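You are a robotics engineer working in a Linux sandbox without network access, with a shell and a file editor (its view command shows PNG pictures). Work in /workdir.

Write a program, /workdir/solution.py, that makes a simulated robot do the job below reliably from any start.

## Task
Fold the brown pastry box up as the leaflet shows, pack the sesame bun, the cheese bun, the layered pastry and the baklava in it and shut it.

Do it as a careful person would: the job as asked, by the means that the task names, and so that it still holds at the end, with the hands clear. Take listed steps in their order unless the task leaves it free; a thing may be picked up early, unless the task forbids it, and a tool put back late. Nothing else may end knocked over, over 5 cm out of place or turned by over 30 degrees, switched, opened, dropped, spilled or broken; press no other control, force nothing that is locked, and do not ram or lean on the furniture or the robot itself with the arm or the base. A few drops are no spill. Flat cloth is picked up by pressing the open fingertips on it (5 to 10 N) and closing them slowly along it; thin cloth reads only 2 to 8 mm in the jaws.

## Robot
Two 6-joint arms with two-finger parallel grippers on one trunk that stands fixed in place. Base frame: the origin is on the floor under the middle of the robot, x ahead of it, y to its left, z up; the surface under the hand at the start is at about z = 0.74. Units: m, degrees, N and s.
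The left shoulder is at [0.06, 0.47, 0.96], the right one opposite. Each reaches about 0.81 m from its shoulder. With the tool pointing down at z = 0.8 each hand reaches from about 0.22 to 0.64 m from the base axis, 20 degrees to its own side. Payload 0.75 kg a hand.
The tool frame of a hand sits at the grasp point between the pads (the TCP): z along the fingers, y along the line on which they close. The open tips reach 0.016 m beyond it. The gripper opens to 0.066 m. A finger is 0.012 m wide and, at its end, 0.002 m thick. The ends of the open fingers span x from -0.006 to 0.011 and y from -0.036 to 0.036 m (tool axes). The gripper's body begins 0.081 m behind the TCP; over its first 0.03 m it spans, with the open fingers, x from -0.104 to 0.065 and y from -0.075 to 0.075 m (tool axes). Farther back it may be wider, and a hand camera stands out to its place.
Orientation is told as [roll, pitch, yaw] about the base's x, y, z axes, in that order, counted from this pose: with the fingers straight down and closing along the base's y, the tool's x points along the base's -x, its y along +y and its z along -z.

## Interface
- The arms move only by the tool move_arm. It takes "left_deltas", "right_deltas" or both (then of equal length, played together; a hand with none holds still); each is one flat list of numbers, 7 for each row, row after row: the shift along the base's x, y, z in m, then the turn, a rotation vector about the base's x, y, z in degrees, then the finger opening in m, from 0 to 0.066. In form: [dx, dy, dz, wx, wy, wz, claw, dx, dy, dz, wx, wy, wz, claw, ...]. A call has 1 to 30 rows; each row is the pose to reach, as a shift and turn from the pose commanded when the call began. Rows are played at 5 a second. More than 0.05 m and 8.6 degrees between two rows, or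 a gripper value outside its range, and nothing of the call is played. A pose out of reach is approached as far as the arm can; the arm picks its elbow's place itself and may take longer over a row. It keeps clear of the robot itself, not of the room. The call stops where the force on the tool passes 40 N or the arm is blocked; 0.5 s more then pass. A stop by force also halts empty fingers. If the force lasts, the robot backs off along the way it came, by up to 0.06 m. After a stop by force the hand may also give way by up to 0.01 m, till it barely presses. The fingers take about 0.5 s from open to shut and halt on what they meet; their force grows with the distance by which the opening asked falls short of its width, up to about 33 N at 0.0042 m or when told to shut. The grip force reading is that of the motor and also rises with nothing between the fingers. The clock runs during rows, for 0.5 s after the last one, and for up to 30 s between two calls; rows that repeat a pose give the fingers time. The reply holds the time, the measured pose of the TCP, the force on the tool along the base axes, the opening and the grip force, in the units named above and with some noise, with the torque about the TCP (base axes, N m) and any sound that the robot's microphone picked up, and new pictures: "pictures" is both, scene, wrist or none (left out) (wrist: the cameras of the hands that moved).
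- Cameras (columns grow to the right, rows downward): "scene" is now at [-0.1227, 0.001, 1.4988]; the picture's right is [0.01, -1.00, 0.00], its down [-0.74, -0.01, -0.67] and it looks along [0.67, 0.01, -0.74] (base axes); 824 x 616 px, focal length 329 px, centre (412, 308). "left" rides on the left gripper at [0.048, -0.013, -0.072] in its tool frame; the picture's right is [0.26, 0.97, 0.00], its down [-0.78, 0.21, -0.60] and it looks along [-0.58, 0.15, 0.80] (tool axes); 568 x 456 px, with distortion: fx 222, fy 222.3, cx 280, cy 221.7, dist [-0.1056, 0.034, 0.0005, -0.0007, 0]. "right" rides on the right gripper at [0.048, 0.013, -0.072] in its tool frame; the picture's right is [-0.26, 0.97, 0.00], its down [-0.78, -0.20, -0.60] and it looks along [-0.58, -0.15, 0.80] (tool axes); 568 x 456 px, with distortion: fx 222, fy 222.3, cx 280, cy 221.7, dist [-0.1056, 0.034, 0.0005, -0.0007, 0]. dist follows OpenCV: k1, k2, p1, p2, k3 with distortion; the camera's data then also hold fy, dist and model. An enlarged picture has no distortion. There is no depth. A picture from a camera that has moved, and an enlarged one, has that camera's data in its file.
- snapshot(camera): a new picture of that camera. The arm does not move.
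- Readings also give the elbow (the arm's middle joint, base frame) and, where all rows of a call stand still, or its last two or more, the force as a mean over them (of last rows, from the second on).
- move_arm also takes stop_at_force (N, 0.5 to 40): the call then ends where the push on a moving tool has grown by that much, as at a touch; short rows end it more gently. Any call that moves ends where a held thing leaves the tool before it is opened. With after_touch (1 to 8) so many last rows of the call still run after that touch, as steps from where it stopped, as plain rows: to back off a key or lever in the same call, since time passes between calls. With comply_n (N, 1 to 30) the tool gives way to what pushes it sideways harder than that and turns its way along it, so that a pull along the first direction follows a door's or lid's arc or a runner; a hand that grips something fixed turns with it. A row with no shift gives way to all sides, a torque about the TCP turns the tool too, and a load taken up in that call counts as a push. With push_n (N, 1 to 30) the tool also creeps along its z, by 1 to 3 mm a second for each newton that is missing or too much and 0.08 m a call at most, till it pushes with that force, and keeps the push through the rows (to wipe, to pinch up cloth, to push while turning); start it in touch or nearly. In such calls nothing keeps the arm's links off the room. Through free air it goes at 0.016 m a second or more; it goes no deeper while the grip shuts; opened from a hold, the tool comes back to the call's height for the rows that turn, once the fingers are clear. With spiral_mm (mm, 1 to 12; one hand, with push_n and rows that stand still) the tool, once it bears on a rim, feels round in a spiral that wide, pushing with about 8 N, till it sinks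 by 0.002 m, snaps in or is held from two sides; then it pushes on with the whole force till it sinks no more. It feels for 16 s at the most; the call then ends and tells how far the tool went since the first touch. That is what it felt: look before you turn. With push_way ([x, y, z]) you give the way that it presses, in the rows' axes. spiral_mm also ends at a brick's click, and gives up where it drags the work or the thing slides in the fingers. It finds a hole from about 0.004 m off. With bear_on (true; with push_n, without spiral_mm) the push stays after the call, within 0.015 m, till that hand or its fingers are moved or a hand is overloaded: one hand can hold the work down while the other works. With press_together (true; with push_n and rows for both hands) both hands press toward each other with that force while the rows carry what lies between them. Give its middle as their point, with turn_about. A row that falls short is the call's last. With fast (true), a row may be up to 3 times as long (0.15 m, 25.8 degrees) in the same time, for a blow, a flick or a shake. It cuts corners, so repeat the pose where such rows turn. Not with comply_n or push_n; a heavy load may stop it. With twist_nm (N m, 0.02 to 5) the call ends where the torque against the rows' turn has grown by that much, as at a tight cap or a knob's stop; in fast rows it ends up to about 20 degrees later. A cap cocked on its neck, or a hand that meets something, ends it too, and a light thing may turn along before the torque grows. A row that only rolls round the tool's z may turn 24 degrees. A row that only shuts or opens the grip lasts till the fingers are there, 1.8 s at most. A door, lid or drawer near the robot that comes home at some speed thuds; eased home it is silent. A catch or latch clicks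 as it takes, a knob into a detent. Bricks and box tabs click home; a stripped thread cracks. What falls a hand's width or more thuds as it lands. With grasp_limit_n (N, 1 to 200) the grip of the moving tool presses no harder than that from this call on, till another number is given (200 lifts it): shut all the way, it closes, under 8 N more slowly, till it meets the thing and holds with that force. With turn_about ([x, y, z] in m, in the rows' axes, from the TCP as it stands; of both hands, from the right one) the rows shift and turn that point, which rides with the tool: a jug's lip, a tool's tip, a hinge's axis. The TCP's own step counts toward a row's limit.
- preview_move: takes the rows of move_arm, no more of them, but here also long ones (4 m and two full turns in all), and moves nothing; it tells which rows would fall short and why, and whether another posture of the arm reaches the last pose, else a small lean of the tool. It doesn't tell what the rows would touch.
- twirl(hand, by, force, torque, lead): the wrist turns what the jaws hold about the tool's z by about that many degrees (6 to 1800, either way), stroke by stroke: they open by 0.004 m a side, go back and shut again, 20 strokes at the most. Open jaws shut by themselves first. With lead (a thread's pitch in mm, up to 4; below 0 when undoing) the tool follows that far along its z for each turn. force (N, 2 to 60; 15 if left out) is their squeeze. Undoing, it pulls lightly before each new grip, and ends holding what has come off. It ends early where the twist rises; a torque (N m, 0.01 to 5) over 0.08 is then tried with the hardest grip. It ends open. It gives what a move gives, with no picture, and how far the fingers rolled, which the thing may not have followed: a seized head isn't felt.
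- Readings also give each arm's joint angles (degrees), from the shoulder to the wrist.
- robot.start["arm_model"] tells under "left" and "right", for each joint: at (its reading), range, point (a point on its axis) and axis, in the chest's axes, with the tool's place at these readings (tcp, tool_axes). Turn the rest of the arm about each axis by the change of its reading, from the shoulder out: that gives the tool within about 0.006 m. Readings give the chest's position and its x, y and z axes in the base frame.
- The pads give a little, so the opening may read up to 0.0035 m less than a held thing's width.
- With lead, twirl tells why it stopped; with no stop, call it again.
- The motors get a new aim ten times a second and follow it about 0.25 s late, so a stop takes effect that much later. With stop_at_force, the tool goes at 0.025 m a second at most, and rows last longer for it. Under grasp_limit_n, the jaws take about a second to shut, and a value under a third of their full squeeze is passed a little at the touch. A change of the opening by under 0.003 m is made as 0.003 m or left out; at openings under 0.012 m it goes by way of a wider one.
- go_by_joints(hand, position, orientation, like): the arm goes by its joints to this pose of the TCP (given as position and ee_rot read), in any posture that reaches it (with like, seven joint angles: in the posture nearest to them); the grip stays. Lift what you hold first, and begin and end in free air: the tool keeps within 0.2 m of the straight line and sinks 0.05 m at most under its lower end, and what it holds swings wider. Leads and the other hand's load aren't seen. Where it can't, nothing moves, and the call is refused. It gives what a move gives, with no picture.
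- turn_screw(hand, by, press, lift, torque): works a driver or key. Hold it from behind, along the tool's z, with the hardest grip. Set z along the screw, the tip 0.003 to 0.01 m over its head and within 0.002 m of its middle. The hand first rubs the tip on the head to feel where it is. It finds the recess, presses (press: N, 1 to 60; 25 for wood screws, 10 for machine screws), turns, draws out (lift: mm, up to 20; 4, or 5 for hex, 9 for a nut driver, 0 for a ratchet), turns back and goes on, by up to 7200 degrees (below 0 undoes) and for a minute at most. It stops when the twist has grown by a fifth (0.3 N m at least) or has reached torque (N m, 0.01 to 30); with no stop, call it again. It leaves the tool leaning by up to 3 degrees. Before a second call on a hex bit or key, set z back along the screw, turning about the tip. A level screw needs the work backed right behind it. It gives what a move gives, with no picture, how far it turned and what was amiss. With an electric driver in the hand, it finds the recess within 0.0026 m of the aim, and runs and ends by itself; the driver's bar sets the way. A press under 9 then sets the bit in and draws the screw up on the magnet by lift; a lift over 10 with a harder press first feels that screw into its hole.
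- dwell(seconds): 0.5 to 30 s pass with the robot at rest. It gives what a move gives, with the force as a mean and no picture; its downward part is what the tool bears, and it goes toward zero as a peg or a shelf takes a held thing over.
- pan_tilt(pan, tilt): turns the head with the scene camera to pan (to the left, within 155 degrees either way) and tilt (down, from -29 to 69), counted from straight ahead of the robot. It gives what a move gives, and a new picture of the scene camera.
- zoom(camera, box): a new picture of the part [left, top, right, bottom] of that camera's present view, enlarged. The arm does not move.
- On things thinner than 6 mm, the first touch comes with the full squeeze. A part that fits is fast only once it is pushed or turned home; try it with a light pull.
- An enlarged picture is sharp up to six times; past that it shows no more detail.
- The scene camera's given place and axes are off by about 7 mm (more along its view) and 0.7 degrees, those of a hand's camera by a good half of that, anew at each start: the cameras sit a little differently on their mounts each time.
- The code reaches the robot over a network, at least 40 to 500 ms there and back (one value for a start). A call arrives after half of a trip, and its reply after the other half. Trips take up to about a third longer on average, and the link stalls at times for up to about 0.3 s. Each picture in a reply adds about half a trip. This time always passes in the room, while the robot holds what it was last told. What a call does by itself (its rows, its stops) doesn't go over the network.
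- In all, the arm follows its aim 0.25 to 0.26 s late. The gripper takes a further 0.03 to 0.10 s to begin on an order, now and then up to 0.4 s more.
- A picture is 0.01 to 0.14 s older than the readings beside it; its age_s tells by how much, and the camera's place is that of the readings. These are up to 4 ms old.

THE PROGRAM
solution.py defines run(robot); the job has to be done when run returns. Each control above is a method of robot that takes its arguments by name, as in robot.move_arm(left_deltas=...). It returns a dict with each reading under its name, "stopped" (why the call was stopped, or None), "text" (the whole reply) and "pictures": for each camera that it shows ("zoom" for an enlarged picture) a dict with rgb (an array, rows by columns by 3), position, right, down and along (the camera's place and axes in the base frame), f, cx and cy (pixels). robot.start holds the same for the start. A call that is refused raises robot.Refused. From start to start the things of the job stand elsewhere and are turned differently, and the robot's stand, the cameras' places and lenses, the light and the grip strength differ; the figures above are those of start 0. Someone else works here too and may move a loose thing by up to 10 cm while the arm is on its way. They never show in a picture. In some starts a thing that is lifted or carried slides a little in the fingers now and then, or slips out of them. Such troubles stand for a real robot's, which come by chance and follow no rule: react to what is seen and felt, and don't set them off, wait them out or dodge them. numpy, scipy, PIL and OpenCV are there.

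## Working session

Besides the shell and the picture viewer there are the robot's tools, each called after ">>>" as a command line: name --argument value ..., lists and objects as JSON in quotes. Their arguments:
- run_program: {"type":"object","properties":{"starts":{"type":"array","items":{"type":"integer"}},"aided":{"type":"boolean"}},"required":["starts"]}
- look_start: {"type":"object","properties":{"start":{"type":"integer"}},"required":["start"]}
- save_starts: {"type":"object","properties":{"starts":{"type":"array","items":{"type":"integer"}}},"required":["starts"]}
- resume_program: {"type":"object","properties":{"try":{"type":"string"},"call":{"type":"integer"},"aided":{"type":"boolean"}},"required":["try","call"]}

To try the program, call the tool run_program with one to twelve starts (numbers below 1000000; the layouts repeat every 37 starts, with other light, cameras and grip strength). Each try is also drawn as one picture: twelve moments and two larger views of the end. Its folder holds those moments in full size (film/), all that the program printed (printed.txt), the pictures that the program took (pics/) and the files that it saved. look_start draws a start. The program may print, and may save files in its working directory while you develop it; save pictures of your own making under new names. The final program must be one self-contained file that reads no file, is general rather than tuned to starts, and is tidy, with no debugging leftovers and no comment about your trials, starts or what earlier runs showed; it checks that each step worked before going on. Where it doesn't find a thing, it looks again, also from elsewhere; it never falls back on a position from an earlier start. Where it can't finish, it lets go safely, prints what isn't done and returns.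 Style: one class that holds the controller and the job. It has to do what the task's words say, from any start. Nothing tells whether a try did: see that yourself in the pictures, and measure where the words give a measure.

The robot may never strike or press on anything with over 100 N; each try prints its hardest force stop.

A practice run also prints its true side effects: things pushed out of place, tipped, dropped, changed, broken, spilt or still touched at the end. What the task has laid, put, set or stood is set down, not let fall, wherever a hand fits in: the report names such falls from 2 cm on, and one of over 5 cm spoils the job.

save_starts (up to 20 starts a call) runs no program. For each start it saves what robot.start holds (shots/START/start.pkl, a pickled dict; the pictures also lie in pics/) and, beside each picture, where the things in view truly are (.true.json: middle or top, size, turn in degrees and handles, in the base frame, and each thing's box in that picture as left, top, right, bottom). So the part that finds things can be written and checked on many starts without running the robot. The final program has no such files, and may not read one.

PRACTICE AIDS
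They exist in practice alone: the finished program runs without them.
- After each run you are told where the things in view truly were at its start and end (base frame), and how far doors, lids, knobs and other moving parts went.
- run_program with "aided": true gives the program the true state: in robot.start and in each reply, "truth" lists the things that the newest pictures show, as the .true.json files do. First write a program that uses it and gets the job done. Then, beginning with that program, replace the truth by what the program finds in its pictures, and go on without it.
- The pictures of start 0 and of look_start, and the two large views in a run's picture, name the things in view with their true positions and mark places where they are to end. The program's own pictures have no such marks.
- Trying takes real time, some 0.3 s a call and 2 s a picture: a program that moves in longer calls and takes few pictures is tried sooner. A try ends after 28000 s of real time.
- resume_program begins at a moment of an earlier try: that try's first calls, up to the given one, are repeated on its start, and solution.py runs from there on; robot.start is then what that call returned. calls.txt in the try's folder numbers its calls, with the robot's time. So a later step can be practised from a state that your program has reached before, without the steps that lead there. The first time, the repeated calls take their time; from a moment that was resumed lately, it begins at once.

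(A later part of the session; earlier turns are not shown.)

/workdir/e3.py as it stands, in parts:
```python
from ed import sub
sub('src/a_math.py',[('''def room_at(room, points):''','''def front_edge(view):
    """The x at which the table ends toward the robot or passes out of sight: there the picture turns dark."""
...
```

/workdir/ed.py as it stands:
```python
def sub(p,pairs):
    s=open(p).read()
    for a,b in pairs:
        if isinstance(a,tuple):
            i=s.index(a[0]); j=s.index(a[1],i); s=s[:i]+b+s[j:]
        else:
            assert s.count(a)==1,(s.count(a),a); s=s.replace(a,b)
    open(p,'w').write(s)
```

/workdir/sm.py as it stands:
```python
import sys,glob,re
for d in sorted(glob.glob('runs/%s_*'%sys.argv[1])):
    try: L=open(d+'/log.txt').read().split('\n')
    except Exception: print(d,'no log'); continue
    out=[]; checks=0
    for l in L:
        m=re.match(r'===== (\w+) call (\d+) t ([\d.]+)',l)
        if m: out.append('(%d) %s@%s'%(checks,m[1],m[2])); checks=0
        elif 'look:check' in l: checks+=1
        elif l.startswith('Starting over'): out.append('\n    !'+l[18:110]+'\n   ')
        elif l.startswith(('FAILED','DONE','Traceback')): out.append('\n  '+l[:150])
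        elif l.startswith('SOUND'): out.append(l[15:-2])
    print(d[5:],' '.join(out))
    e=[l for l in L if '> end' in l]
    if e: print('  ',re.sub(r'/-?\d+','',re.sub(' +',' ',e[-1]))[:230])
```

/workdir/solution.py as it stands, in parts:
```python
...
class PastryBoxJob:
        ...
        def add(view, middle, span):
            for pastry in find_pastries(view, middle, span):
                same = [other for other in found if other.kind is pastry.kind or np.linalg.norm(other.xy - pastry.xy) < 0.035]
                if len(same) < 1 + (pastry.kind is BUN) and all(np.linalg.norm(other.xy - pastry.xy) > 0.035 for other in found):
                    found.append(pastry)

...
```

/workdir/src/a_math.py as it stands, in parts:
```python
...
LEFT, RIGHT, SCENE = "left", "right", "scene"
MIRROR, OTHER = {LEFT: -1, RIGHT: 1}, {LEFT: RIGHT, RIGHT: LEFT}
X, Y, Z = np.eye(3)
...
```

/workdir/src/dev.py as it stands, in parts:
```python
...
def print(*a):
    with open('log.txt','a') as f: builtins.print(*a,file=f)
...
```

```bash
cd /workdir && sed -n 331,700p src/d_job.py
```

```text
    def seat_tabs(self):
        """Presses on the wall's top, which squares it and drives the tabs home; if they do not click, squeezes the wall again."""
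        self.folds[[FRONT, TOP, INNER]] = 90
        self.press_down(RIGHT, 0, -0.082, self.leaning(0, -30, -90), 15, 0.06, height=WALL + CARD)
        self.move({RIGHT: [dict(push=-force * Z) for force in (20, 20, 24, 24, 28)]}, hold=5)
        self.check(RIGHT)
        self.locked = self.clicks >= 2
        if not self.locked and self.folds[FRONT] > 80:
            self.grip_wall(self.at(0, -0.088, 0.026), self.across_front(0), 200)
            self.draw_down(LEFT)
            self.release_wall()
            self.check()

    def work_on_front_wall(self):
        sprung = front_angles(range(15, 76, 3), [(top, inner) for top in (5, 30, 55) for inner in range(5, 80, 10)])
        self.questions = [sprung + front_angles((87, 90), ((75, 104), (90, 90)))]
        if self.folds[FRONT] < 15:
            self.crease_front_wall()
        elif self.folds[FRONT] < 80 and self.clicks < 2:
            self.roll_inner_wall()
        else:
            self.seat_tabs()

    def build_front_wall(self):
        self.until(lambda: self.locked, self.work_on_front_wall, 10, "the front wall does not lock")
        self.folds[[FRONT, TOP, INNER, *SIDE.values()]] = 90

    # ------------------------------------------------------------ back wall and lid

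    def rise(self):
        return self.folds[BACK] + self.folds[LID]

    def on_front_wall(self, tilt):
        """Jaws across the rolled wall, with the tray tipped about its back edge."""
        grip = self.tipped(vec(0, -0.088, 0.03), self.leaning(0, 0, 0, False), END_Y * Y, Y, tilt)
        return dict(grip, p=grip["p"] + min(tilt / 5000, 0.003) * Z)

    def crease_back_wall(self):
        """Tips the empty tray against the flat lid, so that the lid stands off the table afterwards."""
        self.questions = [lid_angles(0, 45)]
        self.bring_to(self.station((0.35, 0.335, 0.37), (0.15, 0.135, 0.17)), 0.02)
        self.grip_wall(**self.on_front_wall(0))
        self.move({LEFT: [self.on_front_wall(tilt) for tilt in range(5, 66, 5)]}, hold=8)
        self.expect_grip(0.004)
        self.move({LEFT: [self.on_front_wall(tilt) for tilt in (*range(60, 5, -5), 7, 4, 2, 0)]})
        self.release_wall()
        self.folds[BACK] = 17
        self.check()

    def hold_front_wall(self):
        if not self.pressing(RIGHT):
            self.bring_to(self.station((0.35, 0.335, 0.37), (0.14, 0.13, 0.16)), 0.024)
            self.press_down(RIGHT, 0, -0.087, self.leaning(0, -47, -90), 16, 0.06, height=WALL + CARD)
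            self.look()

    def behind_lid(self, rise, reach, lean):
        """A fingertip on the outer face of the lid, with the back wall as far up as it goes before the lid bends."""
        back = min(rise, np.interp(rise, (0, 20, 100), (0, 12, 90)))
        T = panel_poses(self.box, with_angles(self.folds, {BACK: back, LID: rise - back}))[LID]
        return dict(p=apply(T, vec(0, LID_START + reach, -CARD / 2)), R=self.leaning(0, lean, 0))

    def raise_lid(self):
        """Gets a finger under the lid and pushes it up until the back wall stands."""
        self.questions = [lid_angles(0, 100)]
        self.hold_front_wall()
        rest = np.clip(self.rise() - 5, 6, 30)
        start = self.behind_lid(rest, 0.245, 30)
        self.hover(LEFT, start["p"], start["R"], FULL_GAP, 1)
        stages = ((rest + 2, 0.215, 30), (rest + 14, 0.205, 30), (48, 0.195, 30), (58, 0.18, 25), (72, 0.165, 12),
                  (86, 0.16, 0), (100, 0.16, 0), (115, 0.165, 0), (126, 0.165, 0))
        rising = [self.behind_lid(*stage) for stage in stages]
        self.move({LEFT: rising}, hold=12)
        self.move({LEFT: rising[:2:-1]})
        self.move({LEFT: dict(p=self.hands[LEFT].p - 0.085 * self.hands[LEFT].R[:, 2])})
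        self.folds[[BACK, LID]] = 37, 15
        self.check(LEFT)

    def against(self, panel, angles, y, R, off=0.0):
        """The edges of both fingertips on the outer face of the lid or the flap."""
        T = panel_poses(self.box, with_angles(self.folds, angles))[panel]
        return dict(p=apply(T, vec(0, y, -CARD / 2 - off - TIP_HALF_WIDTH * abs(R[:, 0] @ T[:3, 2]))), R=R)

    def on_lid(self, back, lid, reach, lean=15, off=0.0):
        return self.against(LID, {BACK: back, LID: lid}, LID_START + reach, self.leaning(0, lean, 90), off)

    def get_behind_lid(self):
        """Brings the left hand behind the raised lid; gives its way from there, on which the back wall stands up first."""
        back, lid = self.folds[[BACK, LID]]
        start = self.on_lid(back, lid, 0.15, 60, 0.02)
        self.hover(LEFT, start["p"] - 0.075 * start["R"][:, 2], start["R"], 0.04)
        stages = [(back, lid, 0.13, 60), (45, 25, 0.1, 50), (58, 28, 0.07, 40), (68, 28, 0.04, 32), (80, 30, 0.025, 25),
                  (90, 32, 0.025, 20), (90, 32, 0.025, 20), (90, 45, 0.03), (90, 52, 0.05), (90, 60, 0.09)]
        return [start] + [self.on_lid(*stage) for stage in stages if stage[0] >= back]

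    def crease_lid(self):
        """Folds the lid well over the tray, so that it stays about upright afterwards."""
        self.questions = lid_angles(30, 115), angles_of(FLAP, -78, 30)
        self.hold_front_wall()
        path = self.get_behind_lid() + [self.on_lid(90, 65 if self.rise() < 60 else 73, 0.11)]
        self.move({LEFT: path}, step=0.02, hold=12)
        self.move({LEFT: path[::-1]})
        self.folds[[BACK, LID, FLAP]] = 44, 32, -48
        self.check(LEFT)

    def raise_back_wall(self):
        self.until(lambda: self.rise() > 10, self.crease_back_wall, 3, "the back wall does not take a crease")
        self.until(lambda: self.rise() > 42, self.raise_lid, 4, "the back wall does not come up")
        self.until(lambda: self.rise() > 68, self.crease_lid, 4, "the back wall does not stay up")

    def on_wing(self, e, angle, slant, back=0.0, lower=0.0):
        """Jaws that straddle a wing from above, slanted away from the lid, with the lid lowered by some degrees."""
        c, s = cos_sin(slant)
        along, point = vec(-e * s, -c, 0), vec(e * (LID_X + np.interp(slant, (20, 45), (0.028, 0.035))), 0.285, 0)
        lid = {panel: self.folds[panel] * (1 - lower / self.rise()) for panel in (BACK, LID)}
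        return self.on_panel(WING[e], {WING[e]: angle, **lid}, point - along * back, along, -e * Z)

    def fold_wing(self, e):
        """A first, steep grip folds the wing most of the way; only a slanted one can take it nearly flat.

        A lid that stands too steep for the arm's reach is bent back meanwhile.
        """
        self.questions = lid_angles(max(self.rise() - 30, 0), self.rise() + 20), angles_of(WING[e], -12, 114), angles_of(FLAP, -78, 30)
        self.hold_front_wall()
        rest, excess = self.folds[WING[e]], min(self.rise() - 74, 24) if self.rise() > 80 else 0
        slant, top, force = (20, 136, 20) if rest < 55 or e > 0 and self.rise() > 85 else (45, 162, 200)
        self.hover(LEFT, **self.on_wing(e, rest, slant, 0.042), gap=0.04 if rest < 55 else 0.03)
        self.move({LEFT: [self.on_wing(e, rest, slant), dict(gap=0.0)]}, step=0.02, hold=4, grasp_limit_n=force)
        self.move({LEFT: [self.on_wing(e, rest + (top - rest) * share, slant, lower=2 * excess * share)
                          for share in np.linspace(0, 1, 18)[1:]]}, twist=8.2, hold=12)
        sprung = 0.555 * top
        back = [self.on_wing(e, sprung + (top - sprung) * share, slant, lower=excess * (1 + share)) for share in np.linspace(1, 0, 10)[1:]]
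        self.move({LEFT: back + [dict(gap=0.016), {}, self.on_wing(e, sprung, slant, 0.045, excess)]}, twist=8.2)
        self.folds[WING[e]] = sprung
        self.folds[[BACK, LID]] *= 1 - excess / self.rise()
        self.check(LEFT)

    def fold_wings(self):
        for e in (-1, 1):
            self.until(lambda: self.folds[WING[e]] > 87, lambda: self.fold_wing(e), 7, "a wing does not stay folded")

    def on_flap(self, angle, back=0.0):
        """Jaws that straddle the flap from its edge; they lower the lid as they turn, to spare the wrist."""
        lowered = {panel: np.interp(angle, (60, 120), (self.folds[panel], low)) for panel, low in ((BACK, 28), (LID, 8))}
        return self.on_panel(FLAP, {FLAP: angle, **lowered}, vec(0, LID_END + 0.026 + back, 0), -Y, -Z)

    def bend_flap(self):
        self.questions = lid_angles(15, 95), angles_of(FLAP, -78, 114)
        self.hold_front_wall()
        rest = min(self.folds[FLAP], 70)
        self.hover(LEFT, **self.on_flap(rest, 0.04), gap=0.04)
        self.move({LEFT: [self.on_flap(rest), dict(gap=0.0)]}, step=0.02, hold=4, grasp_limit_n=200)
        self.move({LEFT: [self.on_flap(angle) for angle in np.linspace(rest, 146, 24)[1:]]}, twist=8.2, hold=12)
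        back = [self.on_flap(angle) for angle in np.linspace(146, 80, 9)[1:]]
        self.move({LEFT: back + [dict(gap=0.03), {}, self.on_flap(80, 0.04)]}, twist=8.2)
        self.folds[[FLAP, BACK]] = 82, 28
        self.check(LEFT)

    def fold_flap(self):
        self.until(lambda: self.folds[FLAP] > 70, self.bend_flap, 4, "the flap does not stay folded")
        self.park(RIGHT)

    # ------------------------------------------------------------ packing

    def lies_in_box(self, pastry):
        return np.abs(self.in_box(vec(*pastry.xy, TABLE))[:2]).max() < SIDE_X - 0.012 and pastry.lift < 0.018

    def view_from_above(self, middle):
        spot = vec(*middle[:2], TABLE + 0.14)
        self.travel({RIGHT: dict(p=spot, R=self.reaching(RIGHT, [spot], -90, (0, -15)), gap=FULL_GAP)}, hold=2)
        return self.hand_view(RIGHT)

    def count_pastries(self):
        """Finds the pastries: first in and beside the box, then farther off, then with the right hand's camera."""
        def add(view, middle, span):
            for pastry in find_pastries(view, middle, span):
                same = [other for other in found if other.kind is pastry.kind or np.linalg.norm(other.xy - pastry.xy) < 0.035]
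                if len(same) < 1 + (pastry.kind is BUN) and all(np.linalg.norm(other.xy - pastry.xy) > 0.035 for other in found):
                    found.append(pastry)

        found, areas = [], [(self.at(0, 0), 0.075), (vec(0.42, -0.22), 0.24), (vec(0.42, 0.05), 0.24), (vec(0.65, -0.2), 0.24)]
        for middle, span in areas:
            if len(found) < 4:
                add(self.area_view(middle, span), middle, span)
        for middle in (self.at(0, -0.02), self.at(0, -0.18), vec(0.3, -0.15), vec(0.3, -0.3), vec(0.48, -0.25)):
            if len(found) < 4:
                add(self.view_from_above(middle), middle, 0.09)
        if self.unfinished_carries and any(map(self.lies_in_box, found)):
            view = self.view_from_above(self.at(0, -0.02))
            found = [self.lies_in_box(pastry) and find_again(view, pastry) or pastry for pastry in found]
        return found

    def free_place(self, pastry, packed):
        """The pastry's own place in the box or, if another has come to lie there, the roomiest one."""
        def room(xy):
            sizes = [(other.kind.width + pastry.kind.width, other.kind.length + pastry.kind.length) for other in packed]
            return min([(np.abs(self.in_box(vec(*other.xy, TABLE))[:2] - xy) - np.array(size) / 2).max()
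                        for other, size in zip(packed, sizes)] + [0.008])

        own = [xy for kind, xy in PLACES_IN_BOX if kind is pastry.kind]
        limit = vec(0.057, 0.068) - vec(pastry.kind.width, pastry.kind.length) / 2
        grid = [limit * (x, y) for x in np.linspace(-1, 1, 9) for y in np.linspace(-1, 1, 13)]
        return max(own + grid, key=lambda xy: room(xy) - 0.05 * min(np.linalg.norm(xy - spot) for spot in own))

    def carry_path(self, pastry, place, R, swing, tip_by):
        """Waypoints from a grasp to the place in the box: low over the table, and high only over the wall."""
        start, end = vec(*pastry.xy, TABLE + 0.012 + pastry.lift), self.at(*place, 0.013 + 0.03 * abs(np.sin(np.radians(tip_by))))
        axis = unit(np.cross(Z, shoulder(RIGHT) - start))
        near = np.abs(self.in_box(start)[:2]).max() < 0.16
        before = self.at(place[0] / 2, -0.15, 0.056 + 0.026 * near)
        path = [dict(p=start + up * Z, R=turn(tip_by * axis) @ turn(swing * Z) @ R) for up in (0, max(before[2] - start[2], 0.025))]
        path += [dict(p=before + (path[1]["p"] - before) * left, R=turn(tip_by * left * axis) @ turn(swing * left * Z) @ R)
                 for left in np.linspace(1, 0, 9)[1:]]
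        return path + [dict(p=vec(*p[:2], TABLE + 0.082), R=R) for p in (before, end)] + [dict(p=end, R=R)]

    def plan_carry(self, pastry, place):
        """Of the ways that the arm can go, the one that tips the pastry and turns the joints least."""
        options, spot = [], self.at(*place, 0.013)
        for facing in (90, -90):
            for lean in (0, 8, 16, 24):
                R = self.reaching(RIGHT, [spot, spot + 0.07 * Z], facing, (0, -lean), 0.592)
                for swing in (pastry.yaw - yaw_of(self.box)) % 180 + np.arange(-360, 360, 180):
                    for tip_by in (0, 7, -7, 14, -14, 21, 28):
                        path = self.carry_path(pastry, place, R, swing, tip_by)
                        postures = [self.posture(RIGHT, row["p"], row["R"], 0.05) for row in path]
                        if any(q is None for q in postures) or min(-row["R"][2, 2] for row in path) < cos_sin(33)[0]:
                            continue
                        angles = np.degrees(postures)
                        steps = np.abs(np.diff(angles, axis=0))
                        if steps.max() < 100 and angles[:, 4].min() > 12 and np.abs(angles[:, 5]).max() < 165 and all(
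                                clear_of_platform(row["p"], row["R"]) and wrist_reach(RIGHT, row["p"], row["R"]) < 0.594 for row in path):
                            options.append((abs(tip_by) + steps.sum() / 100 + 12 * abs(R[2, 1]) + 5 * abs(R[2, 0]), R, swing, tip_by))
                            break
        if not options:
            raise Setback(f"the {pastry.kind.name} is out of reach")
        return min(options, key=lambda option: option[0])[1:]

    def look_down_on(self, pastry, grasp, height):
        """The pastry as the hand's camera sees it from above the grasp."""
        self.move({RIGHT: dict(p=grasp["p"] + height * Z, R=grasp["R"])}, hold=2)
        self.settle(RIGHT)
        seen = find_again(self.hand_view(RIGHT), pastry)
        if seen is None:
            raise Setback(f"the {pastry.kind.name} is no longer where it was")
        return seen

    def pack_one(self, pastry, place):
        R, swing, tip_by = self.plan_carry(pastry, place)
        grasp = self.carry_path(pastry, place, R, swing, tip_by)[0]
        self.hover(RIGHT, grasp["p"] + 0.088 * Z, grasp["R"], FULL_GAP)
        for height in (0.075, 0.04):
            seen = self.look_down_on(pastry, grasp, height)
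            pastry, swing = seen, swing + (seen.yaw - pastry.yaw + 90) % 180 - 90
            grasp, *path, end = self.carry_path(pastry, place, R, swing, tip_by)
        self.move({RIGHT: [dict(grasp, p=grasp["p"] + 0.035 * Z), grasp]}, step=0.012, hold=1)
        self.move({RIGHT: dict(gap=0.0)}, hold=6, grasp_limit_n=2.5)
        if self.gap(RIGHT) < 0.6 * pastry.kind.width:
            raise Setback(f"the jaws missed the {pastry.kind.name}")
        self.unfinished_carries += 1
        self.move({RIGHT: path}, carrying=True, hold=1)
        self.settle(RIGHT)
        if self.gap(RIGHT) < 0.5 * pastry.kind.width:
            raise Setback(f"the {pastry.kind.name} has slipped out")
        self.move({RIGHT: end}, step=0.015, hold=2, carrying=True)
        self.move({RIGHT: dict(gap=pastry.kind.width + 0.006)}, hold=2)
        self.unfinished_carries -= 1
        self.move({RIGHT: dict(p=end["p"] + 0.08 * Z)}, step=0.02)

    def pack_next(self):
        """Packs the next pastry in the task's order: the redder bun has the sesame."""
        self.bring_to(self.station((0.35, 0.33, 0.36), (0.1, 0.08, 0.115)), 0.01)
        self.check(LEFT, RIGHT)
        pastries = self.count_pastries()
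        self.packed = [pastry for pastry in pastries if self.lies_in_box(pastry)]
        waiting = [pastry for pastry in pastries if not self.lies_in_box(pastry)]
        if waiting:
            pastry = min(waiting, key=lambda p: (-p.kind.width, -p.redness))
            self.pack_one(pastry, self.free_place(pastry, self.packed))
        elif len(pastries) < 4:
            raise Setback("a pastry is not in sight")

    def pack(self):
        self.questions = [lid_angles(max(self.rise() - 12, 0), self.rise() + 12)]
        self.until(lambda: len(self.packed) == 4, self.pack_next, 14, "not all four pastries are in the box")

    # ------------------------------------------------------------ shutting

    def before_flap(self, lid, angle, reach=0.034, off=0.0):
        return self.against(FLAP, {BACK: 90, LID: lid, FLAP: angle}, LID_END + reach, self.leaning(0, -50, -90), off)

    def close_lid(self):
        """The left hand stands the back wall up and lowers the lid; the right one stops the tray, then tucks the flap in."""
        self.questions = [lid_angles(15, 186)]
        self.bring_to(self.station((0.35, 0.33, 0.36), (0.1, 0.08, 0.115)), 0.02)
        self.hover(RIGHT, self.at(0, -0.108, 0.03), self.leaning(0, -50, -90), 0.05, watch=True)
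        self.move({RIGHT: dict(p=self.at(0, -0.0975, 0.03))}, hold=1)
        self.move({LEFT: self.get_behind_lid() + [self.on_lid(90, 68, 0.12)]}, step=0.02, hold=1)
        self.expect_lid_to_yield()
        self.settle(LEFT)
        self.move({LEFT: {}}, hold=1)
        self.folds[[BACK, LID]] = 85, 73
        self.look(lid_angles(140, 172))
        self.move({RIGHT: [dict(p=self.at(0, -0.115, 0.035)), dict(p=self.at(0, -0.125, 0.08)), self.before_flap(68, 78, off=0.008)]},
                  step=0.02, hold=1)
        self.settle(RIGHT)
        self.move({RIGHT: [self.before_flap(68, angle) for angle in (80, 90, 100, 110, 120)]}, step=0.008, hold=1)
        self.move({LEFT: [self.on_lid(90, angle, 0.12) for angle in (72, 76, 80)],
                   RIGHT: [self.before_flap(72, 120), self.before_flap(76, 120, 0.027)]}, step=0.005, hold=1)
        self.move({RIGHT: [dict(p=self.at(0, -0.11, 0.075)), dict(p=self.at(0, -0.15, 0.12))]})
        self.move({LEFT: [self.on_lid(90, angle, 0.15) for angle in (85, 90)]}, step=0.005, hold=2)
        self.expect_lid_to_yield()
        self.move({LEFT: [self.on_lid(90, 91, 0.15), dict(push=-5 * Z), dict(push=-10 * Z)]}, step=0.005, hold=6)
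        self.move({LEFT: [dict(push=NONE), self.on_lid(90, 82, 0.15)]}, step=0.003, hold=2)
        self.folds[[BACK, LID, FLAP]] = 90, 91, 90
        self.check(LEFT, RIGHT)

    def expect_lid_to_yield(self):
        if self.miss(LEFT)[2] > 0.012:
            raise Setback("the lid has landed on a wall")

    def shut(self):
        self.until(lambda: self.rise() > 175, self.close_lid, 5, "the lid does not stay shut")

    # ------------------------------------------------------------ the job

    def get_ready(self):
        self.until(lambda: self.room is not None, self.calibrate, 3, "the flat box could not be measured")

    def steps(self):
        return (("finding the box", self.get_ready), ("raising the sides", self.raise_sides), ("folding the ears in", self.fold_ears),
                ("building the front wall", self.build_front_wall), ("raising the back wall", self.raise_back_wall),
                ("folding the wings", self.fold_wings), ("folding the flap", self.fold_flap),
                ("packing the pastries", self.pack), ("shutting the lid", self.shut))

    def run(self):
        steps = self.steps()
        for k, (_, step) in enumerate(steps):
            try:
                step()
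            except Setback as setback:
                self.let_go()
                print(f"Stopped, as {setback}. Not done: {', '.join(name for name, _ in steps[k:])}.")
                return
        print("The box is folded, packed and shut.")


def run(robot):
    PastryBoxJob(robot).run()
```

```bash
cd /workdir && cat src/dev.py | head -100; cat mk2.py; python3 mk2.py full; python3 -c "import ast;ast.parse(open('solution.py').read());print('ok')"
```

```text
# ======================= DEV ONLY
import pickle, base64, builtins, sys, traceback, time
np.set_printoptions(precision=1,suppress=True,linewidth=220)
def print(*a):
    with open('log.txt','a') as f: builtins.print(*a,file=f)
TN={'front wall':FRONT,'wall top':TOP,'inner wall':INNER,'back wall':BACK,'lid':LID,'lid flap':FLAP,'right side':7,'left side':8,'right lid wing':9,'left lid wing':10,'right front ear':11,'right back ear':12,'left front ear':13,'left back ear':14}
SN=['B','fw','top','in','bw','lid','flap','S+','S-','W+','W-','E+f','E+b','E-f','E-b']
class Dev(PastryBoxJob):
    def __init__(s,robot):
        s.n=0; s.T={}; s.quiet=False
        if STATE:
            import zlib; d=pickle.loads(zlib.decompress(base64.b64decode(STATE))); s.unfinished_carries=0; s.edge=.22; s.__dict__.update(d); s.robot=robot; s.reading={**s.reading,**robot.start}
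        else: super().__init__(robot)
        s.note(robot.start)
    def mark(s,name):
        d={k:v for k,v in s.__dict__.items() if k not in('robot',)}
        d['reading']={k:v for k,v in s.reading.items() if k not in('pictures','truth')}; d['head']={**s.head,'rgb':np.zeros_like(s.head['rgb'])[:,:,:3]}
        import zlib
        open('state_%s.txt'%name,'w').write('%d %s'%(s.n,base64.b64encode(zlib.compress(pickle.dumps(d))).decode())); print('=====',name,'call',s.n,'t',s.reading['t'])
    def note(s,r):
        for t in r.get('truth') or []: s.T[t['name'].replace('brown pastry box ','')]={**t,'n':s.n}
    def call(s,control,**kw):
        s.n+=1; r=super().call(control,**kw); s.note(r)
        snd=[l for l in r['text'].split('\n') if 'sound' in l.lower() or 'click' in l.lower()]
        if snd: print('SOUND',snd)
        if r.get('stopped') or 'short' in r['text']: print('STOPPED',r.get('stopped'),[l for l in r['text'].split('\n') if 'short' in l])
        return r
    def move(s,paths,**kw):
        try: return super().move(paths,**kw)
        finally:
            fr=sys._getframe(1)
            if not s.quiet and s.box is not None and fr.f_code.co_name not in('park','lift','calibrate','travel'): s.show('%s:%d'%(fr.f_code.co_name,fr.f_lineno),paths)
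    def show(s,tag,hs=MIRROR):
        for h in hs:
            A=s.box[:3,:3]; print(f'[{s.n}]',tag,h[0],'B',s.in_box(s.tip(h))*1000,'err',s.miss(h)@A*1000,'F',np.array(s.reading[h+'_ft_force'])@A,'g %.1f'%(s.gap(h)*1000),'q',np.round(np.degrees(s.joints(h))).astype(int))
    def truth(s,tag='',fit=None):
        b=s.T.get('brown pastry box',{}); yaw=turn_between(s.box[:3,:3],np.eye(3))[2]
        print('  >',tag,'[%d]'%s.n,'true',b.get('centre'),b.get('yaw'),'tilt',b.get('tilt'),'est-true',(s.box[:2,3]-b['centre'][:2])*1000 if b else s.box[:2,3]*1000,'%.1f'%yaw,'q %.2f'%fit.quality if fit else '',
          ' '.join('%s=%.*f%s%s'%(SN[i],int(i in (1,2,3)),s.T[k]['now'],'' if s.T[k]['n']>=s.n-2 else '?','' if s.T[k]['now']==s.folds[i] else '/%.0f'%s.folds[i]) for k,i in TN.items() if k in s.T and (abs(s.T[k]['now'])>0.9 or abs(s.folds[i])>.9)))
    def settle(s,h):
        p=s.hands[h].sent[0]; super().settle(h); d=(s.hands[h].sent[0]-p)*1e3
        if np.linalg.norm(d)>3: print('SETTLE',h,d)
    def true_fold(s,i): return s.T[[k for k in TN if TN[k]==i][0]]['now']
    def cheat(s):
        for k,i in TN.items():
            if k in s.T: s.folds[i]=s.T[k]['now']
    def look(s,*a,**kw):
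        fit=super().look(*a,**kw); s.truth('look:'+sys._getframe(1).f_code.co_name,fit); return fit
    def peek(s,tag=''):
        v=s.box_view(); s.cheat()
        b=s.T.get('brown pastry box',{})
        fit=fit_box([v],s.box,s.folds,(0.02,0.02,1e-4,.01,.01,5),reaches=(30,20,12,8,5,3,3))
        if fit.quality>.5: s.box=flat_pose(*fit.pose[:2,3],turn_between(fit.pose[:3,:3],np.eye(3))[2])
        s.truth(tag,fit)
    def glance(s,tag=''):
        s.box_view(); s.truth(tag)
    def measure_shot(s,view,fit):
        print('shot',view.camera,'q %.2f hits %d'%(fit.quality,fit.hits),None if view.q is None else np.round(np.degrees(view.q))); return PastryBoxJob.measure_shot(view,fit)
    def solve_calibration(s,shots):
        s.sol=None; r=super().solve_calibration(shots); s.sol=(r.cost,np.sqrt(np.diag(np.linalg.inv(r.jac.T@r.jac))),np.linalg.norm(r.fun[30:].reshape(-1,6),axis=1)); return r
    def count_pastries(s):
        f=super().count_pastries()
        print('  pastries',[(p.kind.name[:3],'%.2f'%p.match,'r%.2f'%p.redness,'l%.0f'%(p.lift*1e3),s.near(p)) for p in f]); return f
    def look_down_on(s,*a):
        p=super().look_down_on(*a); print('  down',p.kind.name,'%.2f'%p.match,'lift %.3f'%p.lift,s.near(p)); return p
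    def near(s,p):
        c=[(np.linalg.norm(p.xy-t['centre'][:2]),k,t) for k,t in s.T.items() if k in('sesame bun','cheese bun','layered pastry','baklava')]
        if not c: return np.round(s.in_box(vec(*p.xy,TABLE))[:2]*1000)
        _,k,t=min(c,key=lambda x:x[0]); return '%s %s dyaw %.0f B%s'%(k[:3],(p.xy-t['centre'][:2])*1000,(p.yaw-t['yaw']+90)%180-90,s.in_box(np.array(t['centre']))*1000)
    def plan_carry(s,*a):
        r=super().plan_carry(*a); print('  carry',a[0].kind.name,a[1]*1000,'swing %.0f tip %d'%r[1:],'tool',r[0][:,2]*100); return r
    def bring_to(s,goal,*a):
        print('  bring_to',goal*(1000,1000,1),'from',place_of(s.box)*(1000,1000,1)); super().bring_to(goal,*a)
    def calibrate(s):
        super().calibrate(); print('cal cost %.1f'%s.sol[0],s.sol[2])
        for h in MIRROR: print(h,np.degrees(s.joint_offset[h]),s.mount[h]*[1e3,1e3,1e3,1,1,1])
        print('scene',s.mount[SCENE]*[1e3,1e3,1e3,1,1,1]); s.truth('cal'); print('edge %.3f'%s.edge)
def run(robot):
    b=Dev(robot)
    try: experiment(b)
    except Exception: print(traceback.format_exc())
def close_up(b,hand,pt,half,name):
    v=b.hand_view(hand); c=np.clip(project(v,pt[None])[0],half+1,np.array([567,455])-half)
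    r=b.call('zoom',camera=hand,box=[int(c[0]-half),int(c[1]-half*.8),int(c[0]+half),int(c[1]+half*.8)])
    cv2.imwrite(name,(255*(r['pictures']['zoom']['rgb'][::-1,::-1,2::-1]/255)**.5).astype(np.uint8))
import sys,glob
# mk2.py EXP [RUN STAGE]
parts=sorted(glob.glob('src/[a-z]_*.py'))+['src/dev.py','ex/%s.py'%sys.argv[1]]; st='None'
if len(sys.argv)>2:
    d='runs/'+sys.argv[2]; n,b=open('%s/state_%s.txt'%(d,sys.argv[3])).read().split(); st=repr(b); print('resume',d,'call',n)
open('solution.py','w').write(''.join(open(p).read() for p in parts)+'STATE=%s\n'%st)
ok
```

>>> run_program --starts '[44,81,74,93]' --aided true

```text
start 44: the program ran to its end; ended at 1114 s after 407 calls; force stops 0; side effects: none; picture: runs/090_start44/film.png
truly, at the start (base frame, m): brown pastry box middle [0.502, 0.209, 0.741], turned 5.0 degrees; sesame bun middle [0.556, -0.139, 0.759], turned 137.0 degrees; brown pastry box inside top [0.502, 0.211, 0.743], turned 5.0 degrees; cheese bun middle [0.425, -0.159, 0.759], turned 137.0 degrees; layered pastry middle [0.496, -0.083, 0.757], turned 137.0 degrees; baklava middle [0.484, -0.215, 0.756], turned 137.0 degrees; brown pastry box left front ear middle [0.401, 0.082, 0.741], turned to -0.0 degrees (shut 90.0, open 0.0); brown pastry box left side middle [0.39, 0.199, 0.741], turned to 0.0 degrees (shut 90.0, open 0.0); brown pastry box front wall middle [0.514, 0.092, 0.741], turned to -0.0 degrees (shut 90.0, open 0.0); brown pastry box wall top middle [0.517, 0.062, 0.741], turned to -0.0 degrees (shut 90.0, open 0.0); brown pastry box inner wall middle [0.519, 0.033, 0.741], turned to -0.0 degrees (shut 90.0, open 0.0); brown pastry box left back ear middle [0.379, 0.316, 0.741], turned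 to 0.0 degrees (shut 90.0, open 0.0); pastry pan middle [0.49, -0.149, 0.744], turned 137.0 degrees; brown pastry box back wall middle [0.491, 0.327, 0.741], turned to -0.0 degrees (shut 90.0, open 0.0); brown pastry box right front ear middle [0.626, 0.103, 0.741], turned to -0.0 degrees (shut 90.0, open 0.0); brown pastry box right side middle [0.615, 0.22, 0.741], turned to 0.0 degrees (shut 90.0, open 0.0)
truly, at the end (base frame, m): brown pastry box middle [0.348, 0.107, 0.741], turned 1.0 degrees; brown pastry box inside top [0.348, 0.108, 0.743], turned 1.0 degrees; brown pastry box back wall middle [0.348, 0.199, 0.768], turned to 87.6 degrees (shut 90.0, open 0.0); brown pastry box left back ear middle [0.29, 0.195, 0.768], turned to 89.5 degrees (shut 90.0, open 0.0); brown pastry box right back ear middle [0.405, 0.196, 0.768], turned to 89.5 degrees (shut 90.0, open 0.0)
truly, parts that move: brown pastry box left front ear turns from 90 (shut) to 0 (open) degrees: -0 at the start, -77.1 to 153.4 on the way, 89.6 at the end; brown pastry box left side turns from 90 (shut) to 0 (open) degrees: 0 at the start, 0 to 160.6 on the way, 89.6 at the end; brown pastry box front wall turns from 90 (shut) to 0 (open) degrees: -0 at the start, -1.2 to 90.5 on the way, 89.5 at the end; brown pastry box wall top turns from 90 (shut) to 0 (open) degrees: -0 at the start, -0.1 to 95 on the way, 90 at the end; brown pastry box inner wall turns from 90 (shut) to 0 (open) degrees: -0 at the start, -0 to 110.2 on the way, 89.2 at the end; brown pastry box left back ear turns from 90 (shut) to 0 (open) degrees: 0 at the start, -77.1 to 149.2 on the way, 89.5 at the end; brown pastry box back wall turns from 90 (shut) to 0 (open) degrees: -0 at the start, -1.6 to 87.6 on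 the way, 87.6 at the end; brown pastry box right front ear turns from 90 (shut) to 0 (open) degrees: -0 at the start, -78.9 to 149.7 on the way, 89.6 at the end

start 81: the program ran to its end; ended at 1000 s after 394 calls; force stops 0; side effects: none; picture: runs/090_start81/film.png
truly, at the start (base frame, m): brown pastry box middle [0.502, 0.21, 0.741], turned 5.0 degrees; sesame bun middle [0.556, -0.139, 0.759], turned 137.0 degrees; brown pastry box inside top [0.502, 0.211, 0.743], turned 5.0 degrees; cheese bun middle [0.425, -0.159, 0.759], turned 137.0 degrees; layered pastry middle [0.496, -0.083, 0.757], turned 137.0 degrees; baklava middle [0.485, -0.215, 0.756], turned 137.0 degrees; brown pastry box left side middle [0.39, 0.199, 0.741], turned to 0.0 degrees (shut 90.0, open 0.0); brown pastry box left front ear middle [0.401, 0.082, 0.741], turned to -0.0 degrees (shut 90.0, open 0.0); brown pastry box left back ear middle [0.379, 0.316, 0.741], turned to 0.0 degrees (shut 90.0, open 0.0); brown pastry box front wall middle [0.514, 0.092, 0.741], turned to -0.0 degrees (shut 90.0, open 0.0); brown pastry box wall top middle [0.517, 0.062, 0.741], turned to -0.0 degrees (shut 90.0, open 0.0); brown pastry box back wall middle [0.491, 0.327, 0.741], turned to -0.0 degrees (shut 90.0, open 0.0); brown pastry box inner wall middle [0.519, 0.033, 0.741], turned to -0.0 degrees (shut 90.0, open 0.0); brown pastry box right side middle [0.615, 0.22, 0.741], turned to 0.0 degrees (shut 90.0, open 0.0); brown pastry box right front ear middle [0.626, 0.103, 0.741], turned to -0.0 degrees (shut 90.0, open 0.0); brown pastry box left lid wing middle [0.378, 0.433, 0.741], turned to 0.0 degrees (shut 90.0, open 0.0)
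truly, at the end (base frame, m): brown pastry box middle [0.352, 0.1, 0.741], turned 0.0 degrees; brown pastry box inside top [0.352, 0.102, 0.743], turned 0.0 degrees; brown pastry box back wall middle [0.351, 0.193, 0.768], turned to 87.6 degrees (shut 90.0, open 0.0); brown pastry box left back ear middle [0.294, 0.188, 0.768], turned to 89.5 degrees (shut 90.0, open 0.0); brown pastry box right back ear middle [0.408, 0.189, 0.768], turned to 89.5 degrees (shut 90.0, open 0.0)
truly, parts that move: brown pastry box left side turns from 90 (shut) to 0 (open) degrees: 0 at the start, 0 to 161 on the way, 89.9 at the end; brown pastry box left front ear turns from 90 (shut) to 0 (open) degrees: -0 at the start, -78.6 to 152.2 on the way, 89.6 at the end; brown pastry box left back ear turns from 90 (shut) to 0 (open) degrees: 0 at the start, -78.5 to 153.8 on the way, 89.5 at the end; brown pastry box front wall turns from 90 (shut) to 0 (open) degrees: -0 at the start, -2 to 90.4 on the way, 89.5 at the end; brown pastry box wall top turns from 90 (shut) to 0 (open) degrees: -0 at the start, -0.1 to 95.1 on the way, 94.8 at the end; brown pastry box back wall turns from 90 (shut) to 0 (open) degrees: -0 at the start, -0.1 to 87.6 on the way, 87.6 at the end; brown pastry box inner wall turns from 90 (shut) to 0 (open) degrees: -0 at the start, -0 to 109.4 on the way, 84.4 at the end; brown pastry box right side turns from 90 (shut) to 0 (open) degrees: 0 at the start, 0 to 161.3 on the way, 90 at the end

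start 74: the program ran to its end; ended at 1039 s after 375 calls; force stops 0; side effects: none; picture: runs/090_start74/film.png
truly, at the start (base frame, m): brown pastry box middle [0.399, 0.134, 0.741], turned 0.0 degrees; sesame bun middle [0.601, -0.232, 0.759], turned 80.0 degrees; brown pastry box inside top [0.399, 0.135, 0.743], turned 0.0 degrees; cheese bun middle [0.514, -0.133, 0.759], turned 80.0 degrees; layered pastry middle [0.616, -0.151, 0.757], turned 80.0 degrees; baklava middle [0.499, -0.214, 0.756], turned 80.0 degrees; brown pastry box left side middle [0.286, 0.133, 0.741], turned to 0.0 degrees (shut 90.0, open 0.0); brown pastry box left front ear middle [0.287, 0.015, 0.741], turned to -0.0 degrees (shut 90.0, open 0.0); brown pastry box front wall middle [0.4, 0.015, 0.741], turned to -0.0 degrees (shut 90.0, open 0.0); brown pastry box wall top middle [0.401, -0.014, 0.741], turned to -0.0 degrees (shut 90.0, open 0.0); brown pastry box left back ear middle [0.286, 0.25, 0.741], turned to 0.0 degrees (shut 90.0, open 0.0); brown pastry box back wall middle [0.399, 0.252, 0.741], turned to -0.0 degrees (shut 90.0, open 0.0); brown pastry box inner wall middle [0.401, -0.044, 0.741], turned to -0.0 degrees (shut 90.0, open 0.0); brown pastry box right side middle [0.513, 0.135, 0.741], turned to 0.0 degrees (shut 90.0, open 0.0); brown pastry box right front ear middle [0.513, 0.017, 0.741], turned to -0.0 degrees (shut 90.0, open 0.0); brown pastry box right back ear middle [0.512, 0.252, 0.741], turned to 0.0 degrees (shut 90.0, open 0.0)
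truly, at the end (base frame, m): brown pastry box middle [0.347, 0.102, 0.741], turned 0.0 degrees; brown pastry box inside top [0.347, 0.104, 0.743], turned 0.0 degrees; brown pastry box back wall middle [0.346, 0.195, 0.768], turned to 87.6 degrees (shut 90.0, open 0.0); brown pastry box left back ear middle [0.289, 0.191, 0.768], turned to 89.5 degrees (shut 90.0, open 0.0); brown pastry box right back ear middle [0.404, 0.191, 0.768], turned to 89.5 degrees (shut 90.0, open 0.0)
truly, parts that move: brown pastry box left side turns from 90 (shut) to 0 (open) degrees: 0 at the start, 0 to 160.2 on the way, 89.8 at the end; brown pastry box left front ear turns from 90 (shut) to 0 (open) degrees: -0 at the start, -75.7 to 152.4 on the way, 89.6 at the end; brown pastry box front wall turns from 90 (shut) to 0 (open) degrees: -0 at the start, -3.8 to 90.5 on the way, 89.5 at the end; brown pastry box wall top turns from 90 (shut) to 0 (open) degrees: -0 at the start, -0.1 to 94.9 on the way, 94.8 at the end; brown pastry box left back ear turns from 90 (shut) to 0 (open) degrees: 0 at the start, -75.7 to 155.5 on the way, 89.5 at the end; brown pastry box back wall turns from 90 (shut) to 0 (open) degrees: -0 at the start, -0 to 87.6 on the way, 87.6 at the end; brown pastry box inner wall turns from 90 (shut) to 0 (open) degrees: -0 at the start, -0 to 110.1 on the way, 84.4 at the end; brown pastry box right side turns from 90 (shut) to 0 (open) degrees: 0 at the start, 0 to 161.4 on the way, 89.9 at the end

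start 93: the program ran to its end; ended at 1097 s after 420 calls; force stops 0; side effects: none; picture: runs/090_start93/film.png
truly, at the start (base frame, m): brown pastry box middle [0.419, 0.117, 0.741], turned 35.0 degrees; sesame bun middle [0.539, -0.251, 0.759], turned 135.0 degrees; brown pastry box inside top [0.418, 0.119, 0.743], turned 35.0 degrees; cheese bun middle [0.407, -0.267, 0.759], turned 135.0 degrees; layered pastry middle [0.481, -0.193, 0.757], turned 135.0 degrees; baklava middle [0.465, -0.325, 0.756], turned 135.0 degrees; pastry pan middle [0.473, -0.259, 0.744], turned 135.0 degrees; brown pastry box left side middle [0.325, 0.053, 0.741], turned to 0.0 degrees (shut 90.0, open 0.0); brown pastry box left back ear middle [0.259, 0.15, 0.741], turned to 0.0 degrees (shut 90.0, open 0.0); brown pastry box back wall middle [0.352, 0.215, 0.741], turned to -0.0 degrees (shut 90.0, open 0.0); brown pastry box left front ear middle [0.392, -0.044, 0.741], turned to -0.0 degrees (shut 90.0, open 0.0); brown pastry box front wall middle [0.486, 0.02, 0.741], turned to -0.0 degrees (shut 90.0, open 0.0); brown pastry box wall top middle [0.503, -0.005, 0.741], turned to -0.0 degrees (shut 90.0, open 0.0); brown pastry box right side middle [0.512, 0.181, 0.741], turned to -0.0 degrees (shut 90.0, open 0.0); brown pastry box left lid wing middle [0.201, 0.252, 0.741], turned to 0.0 degrees (shut 90.0, open 0.0); brown pastry box inner wall middle [0.519, -0.029, 0.741], turned to -0.0 degrees (shut 90.0, open 0.0)
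truly, at the end (base frame, m): brown pastry box middle [0.353, 0.099, 0.741], turned -2.0 degrees; brown pastry box inside top [0.353, 0.1, 0.743], turned -2.0 degrees; pastry pan middle [0.473, -0.259, 0.744], turned 135.0 degrees; brown pastry box left back ear middle [0.298, 0.189, 0.768], turned to 89.6 degrees (shut 90.0, open 0.0); brown pastry box back wall middle [0.355, 0.19, 0.768], turned to 90.0 degrees (shut 90.0, open 0.0)
truly, parts that move: brown pastry box left side turns from 90 (shut) to 0 (open) degrees: 0 at the start, 0 to 160.7 on the way, 89.5 at the end; brown pastry box left back ear turns from 90 (shut) to 0 (open) degrees: 0 at the start, -77.6 to 153.1 on the way, 89.6 at the end; brown pastry box back wall turns from 90 (shut) to 0 (open) degrees: -0 at the start, -0.1 to 90 on the way, 90 at the end; brown pastry box left front ear turns from 90 (shut) to 0 (open) degrees: -0 at the start, -77.6 to 151.5 on the way, 89.6 at the end; brown pastry box front wall turns from 90 (shut) to 0 (open) degrees: -0 at the start, -1.1 to 90.5 on the way, 89.5 at the end; brown pastry box wall top turns from 90 (shut) to 0 (open) degrees: -0 at the start, -0.1 to 95 on the way, 89.8 at the end; brown pastry box right side turns from 90 (shut) to 0 (open) degrees: -0 at the start, -0 to 161.4 on the way, 90 at the end; brown pastry box left lid wing turns from 90 (shut) to 0 (open) degrees: 0 at the start, -0.1 to 157.9 on the way, 88.8 at the end
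```

```bash
cd /workdir && python3 sm.py 090 | head -60; cp -r src src_v090
```

```text
090_start44 (0) s0@0 (0) s1@19 (3) s2@120 (4) s3@161 click, click (4) s4@231 (3) s5@262 (4) s6@295 (1) s7@306 (5) s8@387 (1) end@406 
  DONE t 1108.8
    > end [407] true [0.348, 0.107, 0.741] 1.0 tilt 0 est-true [-2.7 -3.5] -0.2 fw=89.5? top=90.0? in=89.2? bw=88 lid=92? flap=88? S+=90? S-=90? W+=89? W-=90? E+f=90? E+b=90 E-f=90? E-b=90
090_start74 (0) s0@0 (0) s1@19 (3) s2@107 (4) s3@148 click, click (3) s4@201 (3) s5@232 (4) s6@265 (1) s7@276 (5) s8@355 (1) end@374 
  DONE t 1032.7
    > end [375] true [0.347, 0.102, 0.741] 0.0 tilt 0 est-true [-0.5 -5.4] -0.1 fw=89.5? top=94.8? in=84.4? bw=88 lid=92? flap=87? S+=90? S-=90? W+=89? W-=90? E+f=90? E+b=90 E-f=90? E-b=90
090_start81 (0) s0@0 (0) s1@19 (3) s2@120 (4) s3@161 click, click (3) s4@214 (3) s5@245 (4) s6@278 (1) s7@289 (5) s8@374 (1) end@393 
  DONE t 995.7
    > end [394] true [0.352, 0.1, 0.741] 0.0 tilt 0 est-true [-1.4 -3.5] -0.6 fw=89.5? top=94.8? in=84.4? bw=88 lid=92? flap=88? S+=90? S-=90? W+=89? W-=89? E+f=90? E+b=90 E-f=90? E-b=90
090_start93 (0) s0@0 (0) s1@19 (3) s2@144 (4) s3@185 click, click (3) s4@238 (3) s5@269 (4) s6@302 (1) s7@313 (5) s8@400 (1) end@419 
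  DONE t 1090.3
    > end [420] true [0.353, 0.099, 0.741] -2.0 tilt 0 est-true [-0.1 -1.4] -1.3 fw=89.5? top=89.8? in=89.4? bw=90 lid=92? flap=88? S+=90? S-=90? W+=89? W-=89? E+f=90? E+b=88? E-f=90? E-b=90
```

View /workdir/runs/090_start81/film.png

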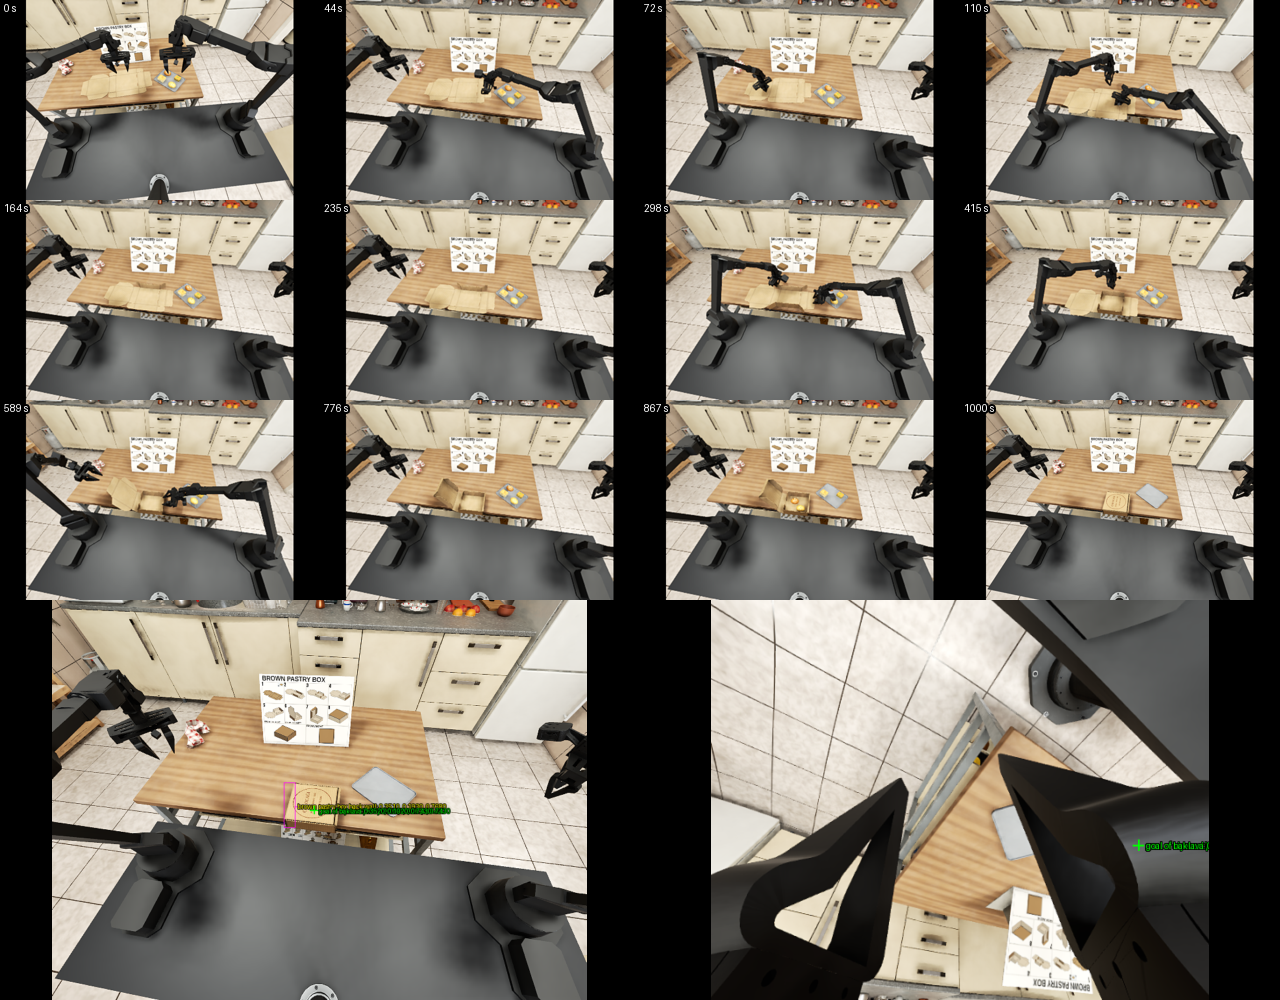

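```bash
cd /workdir
cat > unused.py <<'E'
import ast,re,sys
src=open('solution.py').read(); t=ast.parse(src)
names=set()
for n in ast.walk(t):
    if isinstance(n,(ast.FunctionDef,ast.ClassDef)): names.add(n.name)
    if isinstance(n,ast.Name) and isinstance(n.ctx,ast.Store): names.add(n.id)
    if isinstance(n,ast.Attribute) and isinstance(n.ctx,ast.Store): names.add(n.attr)
    if isinstance(n,ast.arg): names.add(n.arg)
    if isinstance(n,(ast.Import,ast.ImportFrom)):
        for a in n.names: names.add(a.asname or a.name)
print('once:',[k for k in names if len(re.findall(r'\b%s\b'%re.escape(k),src))<2])
for f in ast.walk(t):
    if isinstance(f,ast.FunctionDef):
        st={n.id for n in ast.walk(f) if isinstance(n,ast.Name) and isinstance(n.ctx,ast.Store)}|{a.arg for a in f.args.args}
        ld={n.id for n in ast.walk(f) if isinstance(n,ast.Name) and isinstance(n.ctx,ast.Load)}
        u=st-ld-{'_','self'}
        if u: print(f.name,u)
print('lines',src.count('\n'),'longest',max(map(len,src.splitlines())))
E
cat src/[a-z]_*.py > solution.py; python3 unused.py
```

```text
once: ['__init__', 'OTHER']
lines 1745 longest 139
```

```bash
cd /workdir && python3 - <<'E'
from ed import sub
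sub('src/a_math.py',[("MIRROR, OTHER = {LEFT: -1, RIGHT: 1}, {LEFT: RIGHT, RIGHT: LEFT}","MIRROR = {LEFT: -1, RIGHT: 1}")])
E
cat src/[a-z]_*.py > solution.py; python3 unused.py; python3 -c "import solution"
```

```text
once: ['__init__']
lines 1745 longest 139
```

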